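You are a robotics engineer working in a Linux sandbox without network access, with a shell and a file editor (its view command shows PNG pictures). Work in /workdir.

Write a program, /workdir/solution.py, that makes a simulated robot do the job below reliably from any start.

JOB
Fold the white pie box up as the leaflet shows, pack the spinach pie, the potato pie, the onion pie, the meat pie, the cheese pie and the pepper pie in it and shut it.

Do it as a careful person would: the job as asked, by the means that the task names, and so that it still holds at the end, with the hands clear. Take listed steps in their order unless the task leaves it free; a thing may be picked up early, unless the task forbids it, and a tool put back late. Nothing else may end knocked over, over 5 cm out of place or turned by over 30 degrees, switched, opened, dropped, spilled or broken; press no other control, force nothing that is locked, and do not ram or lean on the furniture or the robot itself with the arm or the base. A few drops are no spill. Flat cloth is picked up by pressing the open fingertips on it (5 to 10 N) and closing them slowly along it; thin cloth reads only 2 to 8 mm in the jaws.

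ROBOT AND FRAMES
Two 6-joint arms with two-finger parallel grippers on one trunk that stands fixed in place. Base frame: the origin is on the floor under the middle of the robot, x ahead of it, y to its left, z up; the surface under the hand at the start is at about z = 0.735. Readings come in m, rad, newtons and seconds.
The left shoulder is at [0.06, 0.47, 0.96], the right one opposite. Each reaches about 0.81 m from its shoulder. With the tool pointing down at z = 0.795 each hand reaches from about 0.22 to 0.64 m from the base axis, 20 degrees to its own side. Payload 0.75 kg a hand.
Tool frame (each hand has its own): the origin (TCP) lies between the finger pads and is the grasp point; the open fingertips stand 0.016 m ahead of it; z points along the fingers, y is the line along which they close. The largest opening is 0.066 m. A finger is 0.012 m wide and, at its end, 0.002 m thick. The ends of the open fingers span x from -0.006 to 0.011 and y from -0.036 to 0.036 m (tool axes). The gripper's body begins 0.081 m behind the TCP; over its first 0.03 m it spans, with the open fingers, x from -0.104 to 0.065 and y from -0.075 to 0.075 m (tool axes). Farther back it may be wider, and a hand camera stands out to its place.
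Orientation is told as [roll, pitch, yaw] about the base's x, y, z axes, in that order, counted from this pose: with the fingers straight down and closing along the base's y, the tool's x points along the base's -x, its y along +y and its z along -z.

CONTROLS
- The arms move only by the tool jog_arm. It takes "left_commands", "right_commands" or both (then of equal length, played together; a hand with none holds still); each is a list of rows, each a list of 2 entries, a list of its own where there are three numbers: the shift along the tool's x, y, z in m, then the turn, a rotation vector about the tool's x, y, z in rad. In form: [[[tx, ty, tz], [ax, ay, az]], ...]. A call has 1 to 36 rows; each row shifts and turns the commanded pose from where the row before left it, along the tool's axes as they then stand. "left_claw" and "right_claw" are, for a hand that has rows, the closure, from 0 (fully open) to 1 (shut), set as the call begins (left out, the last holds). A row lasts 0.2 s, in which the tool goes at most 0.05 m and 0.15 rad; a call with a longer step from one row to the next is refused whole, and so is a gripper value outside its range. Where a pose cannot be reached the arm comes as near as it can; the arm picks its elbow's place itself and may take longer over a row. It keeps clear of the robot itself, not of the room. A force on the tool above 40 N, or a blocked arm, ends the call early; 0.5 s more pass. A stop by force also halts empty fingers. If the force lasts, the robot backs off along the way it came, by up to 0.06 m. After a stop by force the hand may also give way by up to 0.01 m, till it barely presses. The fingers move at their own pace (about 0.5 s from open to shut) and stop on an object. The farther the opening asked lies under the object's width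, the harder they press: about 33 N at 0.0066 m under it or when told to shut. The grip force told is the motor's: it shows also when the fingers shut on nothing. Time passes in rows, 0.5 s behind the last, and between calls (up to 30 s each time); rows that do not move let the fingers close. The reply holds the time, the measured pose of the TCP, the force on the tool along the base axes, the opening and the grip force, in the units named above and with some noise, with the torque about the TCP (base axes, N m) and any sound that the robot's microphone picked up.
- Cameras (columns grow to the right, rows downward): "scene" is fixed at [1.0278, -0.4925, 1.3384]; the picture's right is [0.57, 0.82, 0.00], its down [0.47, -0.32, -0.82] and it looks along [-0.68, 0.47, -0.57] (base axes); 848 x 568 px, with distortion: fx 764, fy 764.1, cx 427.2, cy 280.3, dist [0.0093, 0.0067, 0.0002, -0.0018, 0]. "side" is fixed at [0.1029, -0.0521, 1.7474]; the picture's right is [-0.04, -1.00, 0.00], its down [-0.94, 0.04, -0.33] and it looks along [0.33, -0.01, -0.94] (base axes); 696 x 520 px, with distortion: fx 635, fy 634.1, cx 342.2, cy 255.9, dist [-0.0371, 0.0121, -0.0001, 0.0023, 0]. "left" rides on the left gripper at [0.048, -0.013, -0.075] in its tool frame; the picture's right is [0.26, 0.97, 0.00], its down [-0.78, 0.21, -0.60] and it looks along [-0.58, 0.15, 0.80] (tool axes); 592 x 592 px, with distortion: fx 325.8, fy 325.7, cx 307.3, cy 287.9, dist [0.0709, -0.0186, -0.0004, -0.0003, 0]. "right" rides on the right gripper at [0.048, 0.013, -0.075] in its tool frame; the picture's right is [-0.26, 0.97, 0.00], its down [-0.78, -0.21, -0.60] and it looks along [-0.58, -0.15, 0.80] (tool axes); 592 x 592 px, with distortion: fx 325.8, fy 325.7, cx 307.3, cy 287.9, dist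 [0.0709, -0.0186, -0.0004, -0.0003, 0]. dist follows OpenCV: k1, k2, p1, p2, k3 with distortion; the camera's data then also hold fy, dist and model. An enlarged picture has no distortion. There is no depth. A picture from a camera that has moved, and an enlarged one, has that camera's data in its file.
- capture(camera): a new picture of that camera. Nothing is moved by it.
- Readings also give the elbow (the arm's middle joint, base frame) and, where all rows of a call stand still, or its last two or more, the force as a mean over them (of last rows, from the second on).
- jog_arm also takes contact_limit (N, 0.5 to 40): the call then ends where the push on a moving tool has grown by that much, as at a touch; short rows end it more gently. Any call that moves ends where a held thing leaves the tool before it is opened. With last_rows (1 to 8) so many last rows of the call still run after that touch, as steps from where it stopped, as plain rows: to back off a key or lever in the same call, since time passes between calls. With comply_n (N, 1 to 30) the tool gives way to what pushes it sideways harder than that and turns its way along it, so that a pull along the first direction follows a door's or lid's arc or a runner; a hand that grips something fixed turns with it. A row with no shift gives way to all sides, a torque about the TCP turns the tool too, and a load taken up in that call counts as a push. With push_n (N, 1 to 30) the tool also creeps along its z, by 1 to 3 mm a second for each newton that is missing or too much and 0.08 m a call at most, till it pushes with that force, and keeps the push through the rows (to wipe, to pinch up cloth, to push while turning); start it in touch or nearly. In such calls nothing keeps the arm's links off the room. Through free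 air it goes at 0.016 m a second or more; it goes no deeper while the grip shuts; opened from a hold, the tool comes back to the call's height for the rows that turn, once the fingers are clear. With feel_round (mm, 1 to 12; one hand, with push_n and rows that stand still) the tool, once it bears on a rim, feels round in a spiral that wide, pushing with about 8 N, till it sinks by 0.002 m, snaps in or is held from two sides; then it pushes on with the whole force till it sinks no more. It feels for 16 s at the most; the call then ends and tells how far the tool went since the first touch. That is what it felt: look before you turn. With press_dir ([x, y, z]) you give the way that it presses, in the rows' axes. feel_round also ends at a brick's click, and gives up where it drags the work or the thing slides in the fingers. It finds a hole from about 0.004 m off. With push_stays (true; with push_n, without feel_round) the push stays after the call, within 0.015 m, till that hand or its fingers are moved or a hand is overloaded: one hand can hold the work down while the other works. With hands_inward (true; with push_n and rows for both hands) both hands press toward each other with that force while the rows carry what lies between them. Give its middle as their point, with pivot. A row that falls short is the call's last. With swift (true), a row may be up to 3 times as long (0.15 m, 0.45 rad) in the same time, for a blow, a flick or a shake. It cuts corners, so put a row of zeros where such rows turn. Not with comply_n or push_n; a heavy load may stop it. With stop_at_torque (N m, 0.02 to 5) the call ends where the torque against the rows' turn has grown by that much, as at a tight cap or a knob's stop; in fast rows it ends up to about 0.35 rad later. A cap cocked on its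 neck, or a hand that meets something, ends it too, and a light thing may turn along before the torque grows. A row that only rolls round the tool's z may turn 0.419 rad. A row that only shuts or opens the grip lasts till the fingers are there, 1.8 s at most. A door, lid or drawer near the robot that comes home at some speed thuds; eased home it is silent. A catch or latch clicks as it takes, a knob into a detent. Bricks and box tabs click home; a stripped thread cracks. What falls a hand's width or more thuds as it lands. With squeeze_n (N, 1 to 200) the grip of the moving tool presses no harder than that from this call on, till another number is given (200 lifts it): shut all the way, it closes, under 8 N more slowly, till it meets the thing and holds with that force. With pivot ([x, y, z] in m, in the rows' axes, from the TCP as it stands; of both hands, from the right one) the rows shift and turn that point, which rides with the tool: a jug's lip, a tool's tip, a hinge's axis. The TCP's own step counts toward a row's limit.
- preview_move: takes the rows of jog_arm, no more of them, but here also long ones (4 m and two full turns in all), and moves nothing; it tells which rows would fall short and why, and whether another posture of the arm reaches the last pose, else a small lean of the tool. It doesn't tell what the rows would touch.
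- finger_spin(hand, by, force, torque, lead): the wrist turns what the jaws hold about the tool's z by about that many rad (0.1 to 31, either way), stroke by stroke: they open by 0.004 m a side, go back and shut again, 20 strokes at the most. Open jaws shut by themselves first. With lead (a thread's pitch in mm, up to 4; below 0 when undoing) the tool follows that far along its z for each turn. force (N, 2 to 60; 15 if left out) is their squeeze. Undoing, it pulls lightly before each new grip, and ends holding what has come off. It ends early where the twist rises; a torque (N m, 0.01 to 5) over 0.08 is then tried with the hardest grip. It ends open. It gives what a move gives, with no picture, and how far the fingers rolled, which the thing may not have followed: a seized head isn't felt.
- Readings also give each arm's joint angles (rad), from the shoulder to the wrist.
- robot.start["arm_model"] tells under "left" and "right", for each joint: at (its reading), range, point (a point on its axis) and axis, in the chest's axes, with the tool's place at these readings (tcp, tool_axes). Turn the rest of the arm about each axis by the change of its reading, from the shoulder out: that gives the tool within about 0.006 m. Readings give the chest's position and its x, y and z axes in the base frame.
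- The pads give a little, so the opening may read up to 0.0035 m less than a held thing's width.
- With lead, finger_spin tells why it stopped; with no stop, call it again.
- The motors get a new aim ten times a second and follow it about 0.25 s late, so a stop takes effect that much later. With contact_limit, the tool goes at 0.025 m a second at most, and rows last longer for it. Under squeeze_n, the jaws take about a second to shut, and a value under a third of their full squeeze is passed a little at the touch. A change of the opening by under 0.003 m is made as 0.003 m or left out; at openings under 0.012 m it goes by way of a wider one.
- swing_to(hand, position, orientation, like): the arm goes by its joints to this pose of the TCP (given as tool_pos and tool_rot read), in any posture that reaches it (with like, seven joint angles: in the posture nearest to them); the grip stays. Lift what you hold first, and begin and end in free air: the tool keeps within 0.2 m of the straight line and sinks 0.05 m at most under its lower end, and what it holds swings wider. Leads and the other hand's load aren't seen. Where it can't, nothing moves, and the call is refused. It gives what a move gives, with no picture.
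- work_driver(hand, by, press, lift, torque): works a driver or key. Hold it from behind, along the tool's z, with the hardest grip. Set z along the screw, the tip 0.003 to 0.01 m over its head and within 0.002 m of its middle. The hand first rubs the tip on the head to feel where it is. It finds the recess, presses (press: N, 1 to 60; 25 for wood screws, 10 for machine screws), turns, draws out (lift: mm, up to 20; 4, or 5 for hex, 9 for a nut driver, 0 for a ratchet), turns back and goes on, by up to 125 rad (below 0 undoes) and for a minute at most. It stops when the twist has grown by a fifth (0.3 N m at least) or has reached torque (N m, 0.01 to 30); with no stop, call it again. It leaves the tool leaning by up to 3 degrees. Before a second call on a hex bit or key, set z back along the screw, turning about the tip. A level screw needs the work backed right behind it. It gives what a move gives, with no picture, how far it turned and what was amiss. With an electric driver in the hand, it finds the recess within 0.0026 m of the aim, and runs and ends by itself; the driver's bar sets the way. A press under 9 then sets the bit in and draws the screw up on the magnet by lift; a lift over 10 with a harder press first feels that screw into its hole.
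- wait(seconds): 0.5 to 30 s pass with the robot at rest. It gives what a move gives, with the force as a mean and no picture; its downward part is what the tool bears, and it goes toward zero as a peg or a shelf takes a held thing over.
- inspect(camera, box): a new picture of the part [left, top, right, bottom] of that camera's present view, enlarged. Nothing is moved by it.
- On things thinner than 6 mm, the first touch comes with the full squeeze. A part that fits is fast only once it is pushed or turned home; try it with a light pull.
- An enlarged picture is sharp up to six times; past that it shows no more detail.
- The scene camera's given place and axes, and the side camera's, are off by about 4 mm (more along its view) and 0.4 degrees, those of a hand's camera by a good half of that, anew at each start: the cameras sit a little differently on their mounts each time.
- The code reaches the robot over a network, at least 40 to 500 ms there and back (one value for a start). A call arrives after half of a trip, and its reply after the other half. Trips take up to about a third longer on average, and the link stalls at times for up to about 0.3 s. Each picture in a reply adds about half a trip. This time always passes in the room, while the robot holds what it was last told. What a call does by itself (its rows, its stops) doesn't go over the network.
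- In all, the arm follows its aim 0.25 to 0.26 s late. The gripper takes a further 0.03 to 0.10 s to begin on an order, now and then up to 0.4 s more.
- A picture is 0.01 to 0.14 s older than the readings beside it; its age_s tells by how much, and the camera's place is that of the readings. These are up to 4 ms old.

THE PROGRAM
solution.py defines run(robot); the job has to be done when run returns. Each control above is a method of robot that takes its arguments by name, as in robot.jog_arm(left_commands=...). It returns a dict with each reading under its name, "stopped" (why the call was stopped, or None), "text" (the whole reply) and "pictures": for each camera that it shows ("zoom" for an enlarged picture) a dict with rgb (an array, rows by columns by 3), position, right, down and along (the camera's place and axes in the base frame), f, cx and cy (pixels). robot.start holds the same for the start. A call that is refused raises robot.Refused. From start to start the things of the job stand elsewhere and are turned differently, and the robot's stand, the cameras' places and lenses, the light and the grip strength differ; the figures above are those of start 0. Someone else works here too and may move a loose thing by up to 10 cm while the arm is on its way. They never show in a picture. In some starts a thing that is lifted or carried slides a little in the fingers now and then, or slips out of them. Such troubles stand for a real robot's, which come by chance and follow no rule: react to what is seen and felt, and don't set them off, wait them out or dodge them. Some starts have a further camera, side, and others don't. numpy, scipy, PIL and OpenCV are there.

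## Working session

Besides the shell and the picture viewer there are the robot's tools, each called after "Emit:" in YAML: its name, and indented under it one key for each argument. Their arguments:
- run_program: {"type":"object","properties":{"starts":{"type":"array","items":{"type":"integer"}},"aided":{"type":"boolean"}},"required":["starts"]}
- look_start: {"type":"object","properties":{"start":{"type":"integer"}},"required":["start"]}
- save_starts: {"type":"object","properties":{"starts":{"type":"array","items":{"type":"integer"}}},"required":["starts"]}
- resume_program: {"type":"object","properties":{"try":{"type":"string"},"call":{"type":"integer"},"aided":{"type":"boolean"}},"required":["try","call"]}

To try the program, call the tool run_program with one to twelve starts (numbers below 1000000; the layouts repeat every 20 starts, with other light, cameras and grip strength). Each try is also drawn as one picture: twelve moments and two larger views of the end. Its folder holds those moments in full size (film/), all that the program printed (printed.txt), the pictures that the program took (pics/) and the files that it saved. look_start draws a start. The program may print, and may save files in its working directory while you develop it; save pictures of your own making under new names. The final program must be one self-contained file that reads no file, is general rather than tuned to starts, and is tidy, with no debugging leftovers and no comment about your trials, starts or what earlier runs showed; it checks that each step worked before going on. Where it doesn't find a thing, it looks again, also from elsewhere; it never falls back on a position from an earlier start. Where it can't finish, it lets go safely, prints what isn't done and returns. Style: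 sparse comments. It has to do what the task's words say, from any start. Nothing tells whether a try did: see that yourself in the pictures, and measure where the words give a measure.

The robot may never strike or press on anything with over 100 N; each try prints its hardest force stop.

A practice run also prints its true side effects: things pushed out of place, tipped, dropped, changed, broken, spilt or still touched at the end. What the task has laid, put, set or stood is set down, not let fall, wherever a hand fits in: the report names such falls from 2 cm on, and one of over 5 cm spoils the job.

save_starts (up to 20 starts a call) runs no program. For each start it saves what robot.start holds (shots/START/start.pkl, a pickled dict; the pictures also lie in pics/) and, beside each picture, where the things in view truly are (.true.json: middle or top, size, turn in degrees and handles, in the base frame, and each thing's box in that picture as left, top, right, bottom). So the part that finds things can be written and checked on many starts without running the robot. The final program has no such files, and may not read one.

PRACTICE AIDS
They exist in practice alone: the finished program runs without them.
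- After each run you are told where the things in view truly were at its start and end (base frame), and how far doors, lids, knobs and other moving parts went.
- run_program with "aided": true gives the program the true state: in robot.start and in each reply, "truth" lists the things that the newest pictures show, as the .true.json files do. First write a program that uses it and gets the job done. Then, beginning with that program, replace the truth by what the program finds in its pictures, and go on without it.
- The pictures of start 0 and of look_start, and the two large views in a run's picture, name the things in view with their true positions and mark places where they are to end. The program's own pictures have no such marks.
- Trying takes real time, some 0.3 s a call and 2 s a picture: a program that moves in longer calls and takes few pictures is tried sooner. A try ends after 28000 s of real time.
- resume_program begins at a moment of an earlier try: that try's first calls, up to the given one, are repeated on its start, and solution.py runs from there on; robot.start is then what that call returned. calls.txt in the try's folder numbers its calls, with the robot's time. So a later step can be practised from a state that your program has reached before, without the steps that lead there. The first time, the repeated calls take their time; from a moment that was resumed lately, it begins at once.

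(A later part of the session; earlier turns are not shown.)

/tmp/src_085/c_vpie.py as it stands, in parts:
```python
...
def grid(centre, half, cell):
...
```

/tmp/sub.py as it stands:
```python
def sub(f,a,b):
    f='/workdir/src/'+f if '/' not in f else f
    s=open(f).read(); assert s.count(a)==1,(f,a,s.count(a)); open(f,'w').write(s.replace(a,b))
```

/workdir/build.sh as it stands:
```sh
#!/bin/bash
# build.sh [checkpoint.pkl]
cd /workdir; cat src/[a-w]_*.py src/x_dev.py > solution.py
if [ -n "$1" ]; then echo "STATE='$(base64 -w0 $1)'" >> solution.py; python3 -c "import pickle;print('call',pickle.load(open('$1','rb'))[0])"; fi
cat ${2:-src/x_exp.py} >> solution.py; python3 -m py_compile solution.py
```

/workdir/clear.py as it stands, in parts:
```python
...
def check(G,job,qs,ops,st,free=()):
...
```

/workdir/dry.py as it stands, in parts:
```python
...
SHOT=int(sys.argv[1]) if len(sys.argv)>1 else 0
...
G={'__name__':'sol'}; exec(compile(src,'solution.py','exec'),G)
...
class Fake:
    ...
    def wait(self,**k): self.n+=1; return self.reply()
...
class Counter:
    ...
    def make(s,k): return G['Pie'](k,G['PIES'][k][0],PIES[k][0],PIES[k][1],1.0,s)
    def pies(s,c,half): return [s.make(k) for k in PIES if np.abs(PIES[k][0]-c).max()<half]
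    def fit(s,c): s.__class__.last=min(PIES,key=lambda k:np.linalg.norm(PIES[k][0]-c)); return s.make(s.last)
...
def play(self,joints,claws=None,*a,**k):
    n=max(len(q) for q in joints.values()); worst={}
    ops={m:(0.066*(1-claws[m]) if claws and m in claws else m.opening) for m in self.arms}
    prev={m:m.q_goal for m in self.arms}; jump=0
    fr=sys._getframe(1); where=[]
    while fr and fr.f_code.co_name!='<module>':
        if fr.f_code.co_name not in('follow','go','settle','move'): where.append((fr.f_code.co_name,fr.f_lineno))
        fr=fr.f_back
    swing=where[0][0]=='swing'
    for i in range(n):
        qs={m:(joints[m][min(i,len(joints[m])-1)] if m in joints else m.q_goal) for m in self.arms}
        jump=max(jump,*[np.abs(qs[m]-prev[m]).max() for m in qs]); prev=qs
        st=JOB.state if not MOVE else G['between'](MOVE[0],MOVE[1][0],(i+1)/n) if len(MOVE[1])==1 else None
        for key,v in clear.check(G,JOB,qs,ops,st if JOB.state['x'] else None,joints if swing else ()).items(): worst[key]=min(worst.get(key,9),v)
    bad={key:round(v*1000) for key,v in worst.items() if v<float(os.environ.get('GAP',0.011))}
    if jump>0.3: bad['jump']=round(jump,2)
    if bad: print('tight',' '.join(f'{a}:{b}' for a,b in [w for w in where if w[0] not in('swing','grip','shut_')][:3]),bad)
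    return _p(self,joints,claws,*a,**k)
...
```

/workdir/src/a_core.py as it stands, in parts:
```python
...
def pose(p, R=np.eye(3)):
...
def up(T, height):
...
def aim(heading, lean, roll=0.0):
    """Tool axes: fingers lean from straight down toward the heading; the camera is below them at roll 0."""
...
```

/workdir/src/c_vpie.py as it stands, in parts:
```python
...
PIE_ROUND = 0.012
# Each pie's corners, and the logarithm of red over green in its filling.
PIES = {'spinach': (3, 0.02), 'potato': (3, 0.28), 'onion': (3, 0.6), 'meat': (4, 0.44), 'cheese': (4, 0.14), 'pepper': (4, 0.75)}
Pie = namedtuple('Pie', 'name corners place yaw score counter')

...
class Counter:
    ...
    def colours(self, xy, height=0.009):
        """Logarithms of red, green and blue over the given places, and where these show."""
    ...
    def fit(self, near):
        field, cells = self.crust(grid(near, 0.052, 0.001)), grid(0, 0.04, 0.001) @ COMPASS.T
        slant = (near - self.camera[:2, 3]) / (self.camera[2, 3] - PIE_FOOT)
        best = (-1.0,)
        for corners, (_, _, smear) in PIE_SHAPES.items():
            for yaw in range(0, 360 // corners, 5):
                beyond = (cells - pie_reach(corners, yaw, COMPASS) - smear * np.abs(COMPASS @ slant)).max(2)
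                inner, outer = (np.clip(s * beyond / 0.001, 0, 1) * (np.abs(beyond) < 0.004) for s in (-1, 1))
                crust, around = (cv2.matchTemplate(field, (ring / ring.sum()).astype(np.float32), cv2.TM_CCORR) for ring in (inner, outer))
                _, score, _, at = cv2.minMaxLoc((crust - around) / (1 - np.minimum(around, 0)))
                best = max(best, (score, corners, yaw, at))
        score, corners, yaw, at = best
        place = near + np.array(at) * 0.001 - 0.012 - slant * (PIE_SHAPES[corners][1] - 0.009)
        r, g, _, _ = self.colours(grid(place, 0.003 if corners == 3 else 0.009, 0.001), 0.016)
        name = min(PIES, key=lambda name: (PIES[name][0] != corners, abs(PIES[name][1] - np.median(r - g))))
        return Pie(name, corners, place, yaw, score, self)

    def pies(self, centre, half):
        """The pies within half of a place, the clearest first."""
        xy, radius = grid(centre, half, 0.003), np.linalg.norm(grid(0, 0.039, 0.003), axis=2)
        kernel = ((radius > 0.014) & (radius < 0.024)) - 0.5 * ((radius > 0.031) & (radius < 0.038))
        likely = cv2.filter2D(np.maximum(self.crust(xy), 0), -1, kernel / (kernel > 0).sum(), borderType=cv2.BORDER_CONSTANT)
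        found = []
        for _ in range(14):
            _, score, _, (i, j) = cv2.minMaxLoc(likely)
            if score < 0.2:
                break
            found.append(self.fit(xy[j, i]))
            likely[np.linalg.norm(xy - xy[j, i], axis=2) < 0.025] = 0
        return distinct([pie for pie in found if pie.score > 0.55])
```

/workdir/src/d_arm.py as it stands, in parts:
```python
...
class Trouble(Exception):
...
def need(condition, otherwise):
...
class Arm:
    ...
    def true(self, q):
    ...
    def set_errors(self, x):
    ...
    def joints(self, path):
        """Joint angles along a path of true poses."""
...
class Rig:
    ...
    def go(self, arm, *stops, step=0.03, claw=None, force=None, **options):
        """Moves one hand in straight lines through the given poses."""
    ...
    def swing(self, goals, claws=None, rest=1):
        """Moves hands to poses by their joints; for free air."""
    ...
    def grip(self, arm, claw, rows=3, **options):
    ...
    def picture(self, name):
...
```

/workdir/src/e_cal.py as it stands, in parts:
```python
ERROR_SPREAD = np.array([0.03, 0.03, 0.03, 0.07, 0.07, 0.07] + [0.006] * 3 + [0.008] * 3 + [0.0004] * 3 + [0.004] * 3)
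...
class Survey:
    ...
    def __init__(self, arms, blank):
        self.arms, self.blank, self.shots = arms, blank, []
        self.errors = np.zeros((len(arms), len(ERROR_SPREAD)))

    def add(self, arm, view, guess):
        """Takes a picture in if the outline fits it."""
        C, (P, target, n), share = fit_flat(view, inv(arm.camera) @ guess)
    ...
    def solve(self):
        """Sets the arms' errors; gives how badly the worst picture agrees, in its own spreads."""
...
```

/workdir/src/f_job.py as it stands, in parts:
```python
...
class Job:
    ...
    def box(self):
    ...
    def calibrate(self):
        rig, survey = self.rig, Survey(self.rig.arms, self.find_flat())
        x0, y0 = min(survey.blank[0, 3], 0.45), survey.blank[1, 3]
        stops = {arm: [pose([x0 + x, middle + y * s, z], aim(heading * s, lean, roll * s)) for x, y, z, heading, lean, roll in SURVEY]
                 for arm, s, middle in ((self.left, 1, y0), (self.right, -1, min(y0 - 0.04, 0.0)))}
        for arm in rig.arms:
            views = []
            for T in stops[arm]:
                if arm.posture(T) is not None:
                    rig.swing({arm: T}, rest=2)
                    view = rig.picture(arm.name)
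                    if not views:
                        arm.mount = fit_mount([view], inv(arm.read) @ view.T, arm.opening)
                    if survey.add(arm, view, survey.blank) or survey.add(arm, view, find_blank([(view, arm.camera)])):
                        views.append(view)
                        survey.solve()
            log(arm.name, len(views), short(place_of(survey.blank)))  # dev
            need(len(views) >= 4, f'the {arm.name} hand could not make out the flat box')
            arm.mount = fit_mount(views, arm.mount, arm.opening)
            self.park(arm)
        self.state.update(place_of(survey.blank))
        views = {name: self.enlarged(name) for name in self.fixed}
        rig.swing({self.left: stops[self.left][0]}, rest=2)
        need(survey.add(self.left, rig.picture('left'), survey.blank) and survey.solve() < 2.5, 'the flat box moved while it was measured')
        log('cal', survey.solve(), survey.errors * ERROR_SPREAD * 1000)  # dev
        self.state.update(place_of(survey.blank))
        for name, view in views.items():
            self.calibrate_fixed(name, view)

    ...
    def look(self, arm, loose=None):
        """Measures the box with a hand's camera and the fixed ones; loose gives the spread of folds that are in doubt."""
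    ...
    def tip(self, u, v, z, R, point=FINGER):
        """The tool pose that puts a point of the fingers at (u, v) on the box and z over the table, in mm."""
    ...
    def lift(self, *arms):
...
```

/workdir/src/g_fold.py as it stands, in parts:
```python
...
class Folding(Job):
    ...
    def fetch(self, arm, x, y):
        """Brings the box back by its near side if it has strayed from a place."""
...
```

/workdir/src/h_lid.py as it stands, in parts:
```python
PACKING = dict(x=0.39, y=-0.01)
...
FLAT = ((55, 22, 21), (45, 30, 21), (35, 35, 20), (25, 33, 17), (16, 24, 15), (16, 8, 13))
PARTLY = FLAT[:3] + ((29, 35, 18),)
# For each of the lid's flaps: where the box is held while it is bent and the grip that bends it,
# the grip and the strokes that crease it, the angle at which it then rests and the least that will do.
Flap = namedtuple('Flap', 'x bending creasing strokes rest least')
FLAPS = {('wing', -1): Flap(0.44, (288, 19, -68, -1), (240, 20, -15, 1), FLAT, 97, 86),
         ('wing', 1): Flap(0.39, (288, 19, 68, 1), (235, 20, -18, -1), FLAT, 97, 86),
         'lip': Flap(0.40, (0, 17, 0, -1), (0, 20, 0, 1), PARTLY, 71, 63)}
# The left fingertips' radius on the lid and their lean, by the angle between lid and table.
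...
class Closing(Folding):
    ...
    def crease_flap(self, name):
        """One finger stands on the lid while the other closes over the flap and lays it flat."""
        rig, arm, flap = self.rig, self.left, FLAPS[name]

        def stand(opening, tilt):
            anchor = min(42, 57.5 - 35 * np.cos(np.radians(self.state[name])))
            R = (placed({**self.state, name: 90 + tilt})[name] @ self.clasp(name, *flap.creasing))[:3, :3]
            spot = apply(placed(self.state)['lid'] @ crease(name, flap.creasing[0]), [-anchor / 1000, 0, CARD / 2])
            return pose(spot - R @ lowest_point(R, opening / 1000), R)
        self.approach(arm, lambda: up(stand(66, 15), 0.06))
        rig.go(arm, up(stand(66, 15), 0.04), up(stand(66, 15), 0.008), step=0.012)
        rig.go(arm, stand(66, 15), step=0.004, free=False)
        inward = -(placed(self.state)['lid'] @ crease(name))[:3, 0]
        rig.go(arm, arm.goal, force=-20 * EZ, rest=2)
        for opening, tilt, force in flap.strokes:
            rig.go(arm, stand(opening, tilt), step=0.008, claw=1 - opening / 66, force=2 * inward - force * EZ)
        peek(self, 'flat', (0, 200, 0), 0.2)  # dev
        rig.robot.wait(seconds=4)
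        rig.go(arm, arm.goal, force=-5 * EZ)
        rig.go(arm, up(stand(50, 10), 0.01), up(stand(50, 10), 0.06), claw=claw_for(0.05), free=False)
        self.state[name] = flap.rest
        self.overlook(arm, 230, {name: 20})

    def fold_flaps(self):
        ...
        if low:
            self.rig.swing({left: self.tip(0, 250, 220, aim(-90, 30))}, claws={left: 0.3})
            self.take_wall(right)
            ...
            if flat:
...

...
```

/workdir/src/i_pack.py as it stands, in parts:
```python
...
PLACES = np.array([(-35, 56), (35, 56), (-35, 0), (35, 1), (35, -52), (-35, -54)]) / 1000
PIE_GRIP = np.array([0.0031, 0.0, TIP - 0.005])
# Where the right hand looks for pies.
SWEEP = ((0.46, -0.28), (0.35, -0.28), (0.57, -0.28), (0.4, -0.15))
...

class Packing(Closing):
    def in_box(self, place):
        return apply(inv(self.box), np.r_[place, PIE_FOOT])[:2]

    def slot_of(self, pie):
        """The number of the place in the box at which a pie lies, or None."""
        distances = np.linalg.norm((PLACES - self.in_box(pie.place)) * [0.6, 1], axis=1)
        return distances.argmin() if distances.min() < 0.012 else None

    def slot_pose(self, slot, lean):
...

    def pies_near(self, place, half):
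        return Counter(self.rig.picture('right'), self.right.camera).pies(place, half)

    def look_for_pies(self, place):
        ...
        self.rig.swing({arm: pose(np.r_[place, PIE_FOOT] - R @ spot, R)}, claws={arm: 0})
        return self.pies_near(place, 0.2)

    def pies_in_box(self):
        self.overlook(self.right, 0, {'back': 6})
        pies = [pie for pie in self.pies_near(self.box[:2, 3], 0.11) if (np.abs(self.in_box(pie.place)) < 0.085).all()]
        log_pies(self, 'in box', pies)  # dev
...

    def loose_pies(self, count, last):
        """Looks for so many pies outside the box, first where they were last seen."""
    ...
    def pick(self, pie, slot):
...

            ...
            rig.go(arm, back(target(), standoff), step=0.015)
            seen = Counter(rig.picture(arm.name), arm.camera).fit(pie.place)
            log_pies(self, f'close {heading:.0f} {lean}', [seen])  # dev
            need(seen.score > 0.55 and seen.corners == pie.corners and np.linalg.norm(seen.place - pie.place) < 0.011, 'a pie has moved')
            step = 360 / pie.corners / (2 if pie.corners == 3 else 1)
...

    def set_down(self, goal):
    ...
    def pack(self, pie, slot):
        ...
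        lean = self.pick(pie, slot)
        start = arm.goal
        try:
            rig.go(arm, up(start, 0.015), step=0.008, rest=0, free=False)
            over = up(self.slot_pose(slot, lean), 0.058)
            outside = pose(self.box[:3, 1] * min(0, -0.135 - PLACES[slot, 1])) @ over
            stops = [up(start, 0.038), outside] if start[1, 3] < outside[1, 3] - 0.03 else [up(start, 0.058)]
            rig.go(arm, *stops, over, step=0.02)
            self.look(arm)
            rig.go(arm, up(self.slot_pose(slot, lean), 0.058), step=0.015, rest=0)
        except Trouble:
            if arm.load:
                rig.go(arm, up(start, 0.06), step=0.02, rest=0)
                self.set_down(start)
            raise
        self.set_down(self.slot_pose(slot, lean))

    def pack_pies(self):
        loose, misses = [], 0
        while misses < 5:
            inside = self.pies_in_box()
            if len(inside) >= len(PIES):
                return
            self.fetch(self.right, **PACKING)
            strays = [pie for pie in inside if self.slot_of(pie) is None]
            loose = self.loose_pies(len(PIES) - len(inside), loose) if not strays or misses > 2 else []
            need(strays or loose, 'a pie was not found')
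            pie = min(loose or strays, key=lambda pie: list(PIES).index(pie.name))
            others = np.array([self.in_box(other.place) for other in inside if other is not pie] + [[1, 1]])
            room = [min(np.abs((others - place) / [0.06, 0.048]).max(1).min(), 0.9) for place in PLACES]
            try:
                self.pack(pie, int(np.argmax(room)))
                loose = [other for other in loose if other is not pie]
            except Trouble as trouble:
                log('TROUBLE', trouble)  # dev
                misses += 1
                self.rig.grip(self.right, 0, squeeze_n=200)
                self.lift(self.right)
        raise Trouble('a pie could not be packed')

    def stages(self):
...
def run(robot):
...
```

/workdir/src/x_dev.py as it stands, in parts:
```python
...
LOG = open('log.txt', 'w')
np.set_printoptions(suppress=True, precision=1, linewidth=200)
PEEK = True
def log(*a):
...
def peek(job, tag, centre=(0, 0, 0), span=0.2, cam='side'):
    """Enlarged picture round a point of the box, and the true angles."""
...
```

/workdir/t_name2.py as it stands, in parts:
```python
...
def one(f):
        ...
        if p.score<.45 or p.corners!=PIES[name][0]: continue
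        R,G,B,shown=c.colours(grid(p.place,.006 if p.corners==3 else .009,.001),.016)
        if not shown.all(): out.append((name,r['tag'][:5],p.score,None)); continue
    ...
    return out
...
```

```bash
cd /workdir && sed -i 's/\.006 if p.corners==3 else \.009/.009/; s/out.append((name,r\[.tag.\]\[:5\],p.score,(np.*/out.append((name,r["tag"][:5],p.score,(np.percentile(rg,4),np.median(rg),np.percentile(gb,4),np.median(rg),np.median(gb),p.name==name,np.linalg.norm(p.place-c.camera[:2,3])\/(c.camera[2,3]-PIE_FOOT))))/' t_name2.py && cat >> t_name2.py <<'EOF'
for name in list(PIES)[:3]:
    A=np.array([x[3] for x in res if x[0]==name and x[3] and x[1]=='loose']); print(name,len(A),*[np.percentile(v,[0,5,50,95,100]) for v in (A[:,0],A[:,2],A[:,0]/A[:,3],A[:,2]/A[:,4],A[:,6])])
EOF
OMP_NUM_THREADS=1 OPENBLAS_NUM_THREADS=1 python3 t_name2.py
```

```text
spinach 56 hidden 16 right 0.46 rg15 [-0.05 -0.05  0.03  0.32  0.39] rg50 [0.28 0.34 0.39 0.49 0.51] gb15 [0.12 0.19 0.5  0.82 0.85]
potato 71 hidden 5 right 0.94 rg15 [0.21 0.22 0.24 0.35 0.4 ] rg50 [0.33 0.34 0.4  0.51 0.54] gb15 [0.26 0.39 0.63 1.   1.05]
onion 62 hidden 5 right 0.98 rg15 [0.26 0.37 0.41 0.53 0.54] rg50 [0.41 0.43 0.5  0.62 0.64] gb15 [-0.03  0.05  0.18  0.31  0.38]
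meat 50 hidden 5 right 1.0 rg15 [0.17 0.18 0.21 0.31 0.34] rg50 [0.34 0.37 0.43 0.55 0.57] gb15 [0.11 0.14 0.2  0.23 0.26]
cheese 53 hidden 2 right 1.0 rg15 [0.12 0.13 0.15 0.25 0.26] rg50 [0.14 0.16 0.18 0.28 0.28] gb15 [0.29 0.31 0.35 0.43 0.43]
pepper 54 hidden 6 right 1.0 rg15 [0.57 0.6  0.67 0.79 0.8 ] rg50 [0.89 0.89 1.03 1.18 1.2 ] gb15 [0.18 0.29 0.56 0.7  0.75]
crust [0.89 1.03 1.2 ] [0.41 0.72 0.99]
spinach 24 [-0.05 -0.05  0.16  0.32  0.33] [0.18 0.2  0.46 0.61 0.84] [-0.13 -0.13  0.43  0.65  0.68] [0.32 0.39 0.61 0.76 0.83] [0.37 0.42 1.66 1.96 1.98]
potato 30 [0.22 0.23 0.24 0.36 0.37] [0.37 0.38 0.58 1.03 1.05] [0.57 0.58 0.65 0.78 0.82] [0.56 0.58 0.73 0.85 0.89] [0.4  0.41 1.19 1.97 2.  ]
onion 26 [0.26 0.37 0.43 0.53 0.54] [0.11 0.11 0.2  0.26 0.38] [0.62 0.81 0.87 0.92 0.94] [0.13 0.14 0.24 0.42 0.48] [0.36 0.41 0.69 1.5  1.76]
```

```bash
cd /workdir && sed -i "s/and x\[1\]=='loose'\]/and x[1]!='in bo' and x[3][6]<1.0 and x[2]>.7]/" t_name2.py && OMP_NUM_THREADS=1 OPENBLAS_NUM_THREADS=1 python3 t_name2.py | tail -3
```

```text
spinach 7 [-0.05 -0.05 -0.04  0.04  0.04] [0.39 0.41 0.6  0.85 0.85] [-0.13 -0.13 -0.11  0.08  0.09] [0.43 0.46 0.66 0.71 0.72] [0.37 0.38 0.53 0.59 0.6 ]
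potato 21 [0.21 0.22 0.24 0.33 0.33] [0.52 0.53 0.74 1.04 1.05] [0.52 0.52 0.59 0.65 0.66] [0.47 0.52 0.71 0.8  0.81] [0.4  0.4  0.59 0.93 0.95]
onion 26 [0.34 0.37 0.43 0.53 0.54] [-0.03  0.01  0.17  0.26  0.26] [0.66 0.72 0.84 0.9  0.93] [-0.04  0.01  0.17  0.25  0.25] [0.36 0.38 0.61 0.96 0.99]
```

```bash
cd /workdir && python3 - <<'EOF'
exec(open('/tmp/sub.py').read())
sub('c_vpie.py',"""# Each pie's corners, and the logarithm of red over green in its filling.
PIES = {'spinach': (3, 0.02), 'potato': (3, 0.28), 'onion': (3, 0.6), 'meat': (4, 0.44), 'cheese': (4, 0.14), 'pepper': (4, 0.75)}
""","""# Each pie's corners and its filling, in logarithms: the least and the usual red over green, and half the least green over blue.
PIES = {'spinach': (3, (0.0, 0.39, 0.3)), 'potato': (3, (0.25, 0.4, 0.37)), 'onion': (3, (0.43, 0.5, 0.09)),
        'meat': (4, (0.21, 0.43, 0.1)), 'cheese': (4, (0.15, 0.18, 0.18)), 'pepper': (4, (0.67, 1.03, 0.28))}
""")
sub('c_vpie.py',"""        r, g, _, _ = self.colours(grid(place, 0.003 if corners == 3 else 0.009, 0.001), 0.016)
        name = min(PIES, key=lambda name: (PIES[name][0] != corners, abs(PIES[name][1] - np.median(r - g))))
        return Pie(name, corners, place, yaw, score, self)

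    def pies(self, centre, half):
        \"\"\"The pies within half of a place, the clearest first.\"\"\"
""","""        r, g, b, shown = self.colours(grid(place, 0.009, 0.001), 0.016)
        filling = np.r_[np.percentile(r - g, [4, 50]), np.percentile(g - b, 4) / 2]
        name = min(PIES, key=lambda name: (PIES[name][0] != corners, np.linalg.norm(filling - PIES[name][1])))
        return Pie(name, corners, place, yaw, score * (1 if shown.all() and np.linalg.norm(slant) < 1 else 0.8), self)

    def pies(self, centre, half, least):
        \"\"\"The pies within half of a place, the clearest first.\"\"\"
""")
sub('c_vpie.py',"if pie.score > 0.55])","if pie.score > least])")
sub('i_pack.py',"""    def pies_near(self, place, half):
        return Counter(self.rig.picture('right'), self.right.camera).pies(place, half)
""","""    def counter(self):
        return Counter(self.rig.picture('right'), self.right.camera)
""")
sub('i_pack.py',"return self.pies_near(place, 0.2)","return self.counter().pies(place, 0.2, 0.5)")
sub('i_pack.py',"self.pies_near(self.box[:2, 3], 0.11)","self.counter().pies(self.box[:2, 3], 0.11, 0.35)")
sub('i_pack.py',"seen = Counter(rig.picture(arm.name), arm.camera).fit(pie.place)","seen = self.counter().fit(pie.place)")
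sub('i_pack.py',"need(seen.score > 0.55 and","need(seen.score > 0.45 and")
sub('i_pack.py',"""        start = arm.goal
        try:
            rig.go(arm, up(start, 0.015), step=0.008, rest=0, free=False)
            over = up(self.slot_pose(slot, lean), 0.058)
            outside = pose(self.box[:3, 1] * min(0, -0.135 - PLACES[slot, 1])) @ over
            stops = [up(start, 0.038), outside] if start[1, 3] < outside[1, 3] - 0.03 else [up(start, 0.058)]
            rig.go(arm, *stops, over, step=0.02)
            self.look(arm)
            rig.go(arm, up(self.slot_pose(slot, lean), 0.058), step=0.015, rest=0)
        except Trouble:
            if arm.load:
                rig.go(arm, up(start, 0.06), step=0.02, rest=0)
                self.set_down(start)
            raise
        self.set_down(self.slot_pose(slot, lean))

    def pack_pies(self):
        loose, misses = [], 0
        while misses < 5:
            inside = self.pies_in_box()
            if len(inside) >= len(PIES):
                return
            self.fetch(self.right, **PACKING)
            strays = [pie for pie in inside if self.slot_of(pie) is None]
            loose = self.loose_pies(len(PIES) - len(inside), loose) if not strays or misses > 2 else []
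            need(strays or loose, 'a pie was not found')
            pie = min(loose or strays, key=lambda pie: list(PIES).index(pie.name))
            others = np.array([self.in_box(other.place) for other in inside if other is not pie] + [[1, 1]])
            room = [min(np.abs((others - place) / [0.06, 0.048]).max(1).min(), 0.9) for place in PLACES]
            try:
                self.pack(pie, int(np.argmax(room)))
                loose = [other for other in loose if other is not pie]
            except Trouble as trouble:
                log('TROUBLE', trouble)  # dev
                misses += 1
                self.rig.grip(self.right, 0, squeeze_n=200)
                self.lift(self.right)
        raise Trouble('a pie could not be packed')
""","""        start, (u, v) = arm.goal, self.in_box(pie.place)

        def gate(height):
            return up(pose(self.box[:3, 1] * (GATE - PLACES[slot, 1])) @ self.slot_pose(slot, lean), height)
        try:
            rig.go(arm, up(start, 0.015), step=0.008, rest=0, free=False)
            if v < GATE:
                rig.go(arm, up(start, OVER_PIES), gate(OVER_PIES), step=0.02)
                self.look(arm)
                way = [gate(OVER_WALL)]
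            else:
                way = [up(start, OVER_PIES if max(abs(u), abs(v)) < 0.09 else OVER_WALL)]
            goal = self.slot_pose(slot, lean)
            rig.go(arm, *way, up(goal, way[-1][2, 3] - goal[2, 3]), step=0.02, rest=0)
        except Trouble:
            if arm.load:
                rig.go(arm, up(start, max(arm.goal[2, 3] - start[2, 3], OVER_PIES)), step=0.02, rest=0)
                self.set_down(start)
            raise
        self.set_down(goal)

    def pack_pies(self):
        \"\"\"Packs the pies in their order; one that lies in the box where it was not set down is set down anew.\"\"\"
        loose, filled, tidied = [], set(), 0
        for _ in range(16):
            inside = self.pies_in_box()
            strays = [pie for pie in inside if self.slot_of(pie) not in filled and tidied < 4]
            if len(inside) >= len(PIES) and not strays:
                return
            self.fetch(self.right, **PACKING)
            if strays:
                pie, tidied = strays[0], tidied + 1
            else:
                loose = self.loose_pies(len(PIES) - len(inside), loose)
                need(loose, 'a pie was not found')
                pie = loose.pop(np.argmin([list(PIES).index(pie.name) for pie in loose]))
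            others = np.array([self.in_box(other.place) for other in inside if other is not pie] + [[1, 1]])
            slot = int(np.argmax([min(np.abs((others - place) / [0.06, 0.048]).max(1).min(), 0.9) for place in PLACES]))
            try:
                self.pack(pie, slot)
                filled.add(slot)
            except Trouble as trouble:
                log('TROUBLE', trouble)  # dev
                self.right.load = None
                self.rig.grip(self.right, 0, squeeze_n=200)
                self.lift(self.right)
        raise Trouble('a pie could not be packed')
""")
sub('i_pack.py',"""# Where the right hand looks for pies.""","""# How high a pie is carried, and the v at which it waits before the front wall.
OVER_PIES, OVER_WALL, GATE = 0.036, 0.055, -0.138
# Where the right hand looks for pies.""")
sub('i_pack.py',"""        loose, filled, tidied = [], set(), 0
""","""        loose, tidied = [], 0
""")
sub('i_pack.py',"not in filled and","not in self.filled and")
sub('i_pack.py',"                filled.add(slot)","                self.filled.add(slot)")
sub('i_pack.py',"""class Packing(Closing):
""","""class Packing(Closing):
    \"\"\"The pies, and the order of the whole job.\"\"\"

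    def __init__(self, robot):
        super().__init__(robot)
        self.filled = set()

""")
sub('h_lid.py',"""# the grip and the strokes that crease it, the angle at which it then rests and the least that will do.
Flap = namedtuple('Flap', 'x bending creasing strokes rest least')
FLAPS = {('wing', -1): Flap(0.44, (288, 19, -68, -1), (240, 20, -15, 1), FLAT, 97, 86),
         ('wing', 1): Flap(0.39, (288, 19, 68, 1), (235, 20, -18, -1), FLAT, 97, 86),
         'lip': Flap(0.40, (0, 17, 0, -1), (0, 20, 0, 1), PARTLY, 71, 63)}""","""# the grip, strokes and seconds that crease it, the angle at which it then rests and the least that will do.
Flap = namedtuple('Flap', 'x bending creasing strokes hold rest least')
FLAPS = {('wing', -1): Flap(0.44, (288, 19, -68, -1), (240, 20, -15, 1), FLAT, 0.5, 94, 85),
         ('wing', 1): Flap(0.39, (288, 19, 68, 1), (235, 20, -18, -1), FLAT, 0.5, 94, 85),
         'lip': Flap(0.40, (0, 17, 0, -1), (0, 20, 0, 1), PARTLY, 4, 71, 63)}""")
sub('h_lid.py',"""        peek(self, 'flat', (0, 200, 0), 0.2)  # dev
        rig.robot.wait(seconds=4)""","""        peek(self, 'flat', (0, 200, 0), 0.2)  # dev
        rig.robot.wait(seconds=flap.hold)""")
sub('f_job.py',"""                        views.append(view)
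                        survey.solve()
""","""                        views.append(view)
                        need(survey.solve() < 3, 'the flat box moved while it was measured')
""")
sub('f_job.py',"survey.solve() < 2.5,","survey.solve() < 3,")
sub('e_cal.py',"""        self.errors = np.zeros((len(arms), len(ERROR_SPREAD)))
""","""        self.errors = np.zeros((len(arms), len(ERROR_SPREAD)))
        for arm, errors in zip(arms, self.errors):
            arm.set_errors(errors)
""")
s=open('/workdir/dry.py').read()
s=s.replace("def pies(s,c,half):","def pies(s,c,half,least):")
open('/workdir/dry.py','w').write(s)
EOF
./build.sh && python3 dry.py 0 | grep -v "rtray" | tail -9
```

```text
tight take:1170 bend_flaps:1520 fold_flaps:1559 {'lstand': 8}
tight crease_flap:1547 fold_flaps:1565 achieve:1858 {'lFINGERTABLE': 0}
# STAGE 6 raising the back and the lid
tight raise_lid:1588 achieve:1858 experiment:2049 {'jump': np.float64(0.37)}
tight push_lid:1579 raise_lid:1601 achieve:1858 {'lbox': -23}
# STAGE 7 packing the pies
# STAGE 8 shutting the lid
DONE
dry ok 524 calls 2636 rows 178 pics
```

```bash
cd /workdir && cat > /tmp/d1.py <<'EOF'
s=open('/workdir/dry.py').read().replace("    if bad: print(","    if 'lFINGERBOX' in bad: print(G['short'](JOB.state),JOB.left.goal[:3,3],JOB.left.true(joints[JOB.left][-1])[:3,3],[round(clear.check(G,JOB,{JOB.left:q,JOB.right:JOB.right.q},ops,JOB.state,[JOB.left])['lFINGERBOX']*1000) for q in joints[JOB.left]])\n    if 0: print(")
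exec(s)
EOF
sed -i "s/^np.set_printoptions(suppress=True, precision=1/np.set_printoptions(suppress=True, precision=2/" src/x_dev.py; ./build.sh; python3 /tmp/d1.py 0 | grep -v STAGE
```

```text
x=410 y=80 yaw=0 front=90 top=66 inner=114 side+=90 ear+=90 heel+=95 side-=90 ear-=90 heel-=95 [0.32 0.16 0.81] [0.45 0.12 0.81] [15, 8, 17, 32, 42, 42, 28, 14]
x=440 y=0 yaw=0 pitch=-16 front=90 top=80 inner=100 back=-2 side+=90 ear+=90 heel+=95 side-=90 ear-=90 heel-=95 [0.41 0.26 0.97] [0.31 0.35 0.85] [90, 63, 41, 22, 6, 1, 3, 11, 21, 32, 42]
DONE
dry ok 524 calls 2636 rows 178 pics
```

```bash
cd /workdir && python3 - <<'EOF'
exec(open('/tmp/sub.py').read())
sub('h_lid.py',"self.rig.swing({left: self.tip(0, 250, 220, aim(-90, 30))}, claws={left: 0.3})","self.rig.swing({left: self.tip(-50, 370, 200, aim(-90, 40))}, claws={left: 0.3})")
EOF
./build.sh; python3 /tmp/d1.py 0 | grep -v STAGE;  python3 dry.py 0 | grep -A4 "STAGE 5"
```

```text
x=410 y=80 yaw=0 front=90 top=66 inner=114 side+=90 ear+=90 heel+=95 side-=90 ear-=90 heel-=95 [0.32 0.16 0.81] [0.45 0.12 0.81] [15, 8, 17, 32, 42, 42, 28, 14]
DONE
dry ok 524 calls 2637 rows 178 pics
# STAGE 5 folding the flaps of the lid
tight approach:1122 take:1167 bend_flaps:1520 {'lstand': 9}
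tight take:1170 bend_flaps:1520 fold_flaps:1559 {'lstand': 8}
tight crease_flap:1547 fold_flaps:1565 achieve:1858 {'lFINGERTABLE': 0}
# STAGE 6 raising the back and the lid
```

```bash
cd /workdir && sed -i "/peek(self, 'flat'/d" src/h_lid.py && ./build.sh
```

```text
(no output)
```

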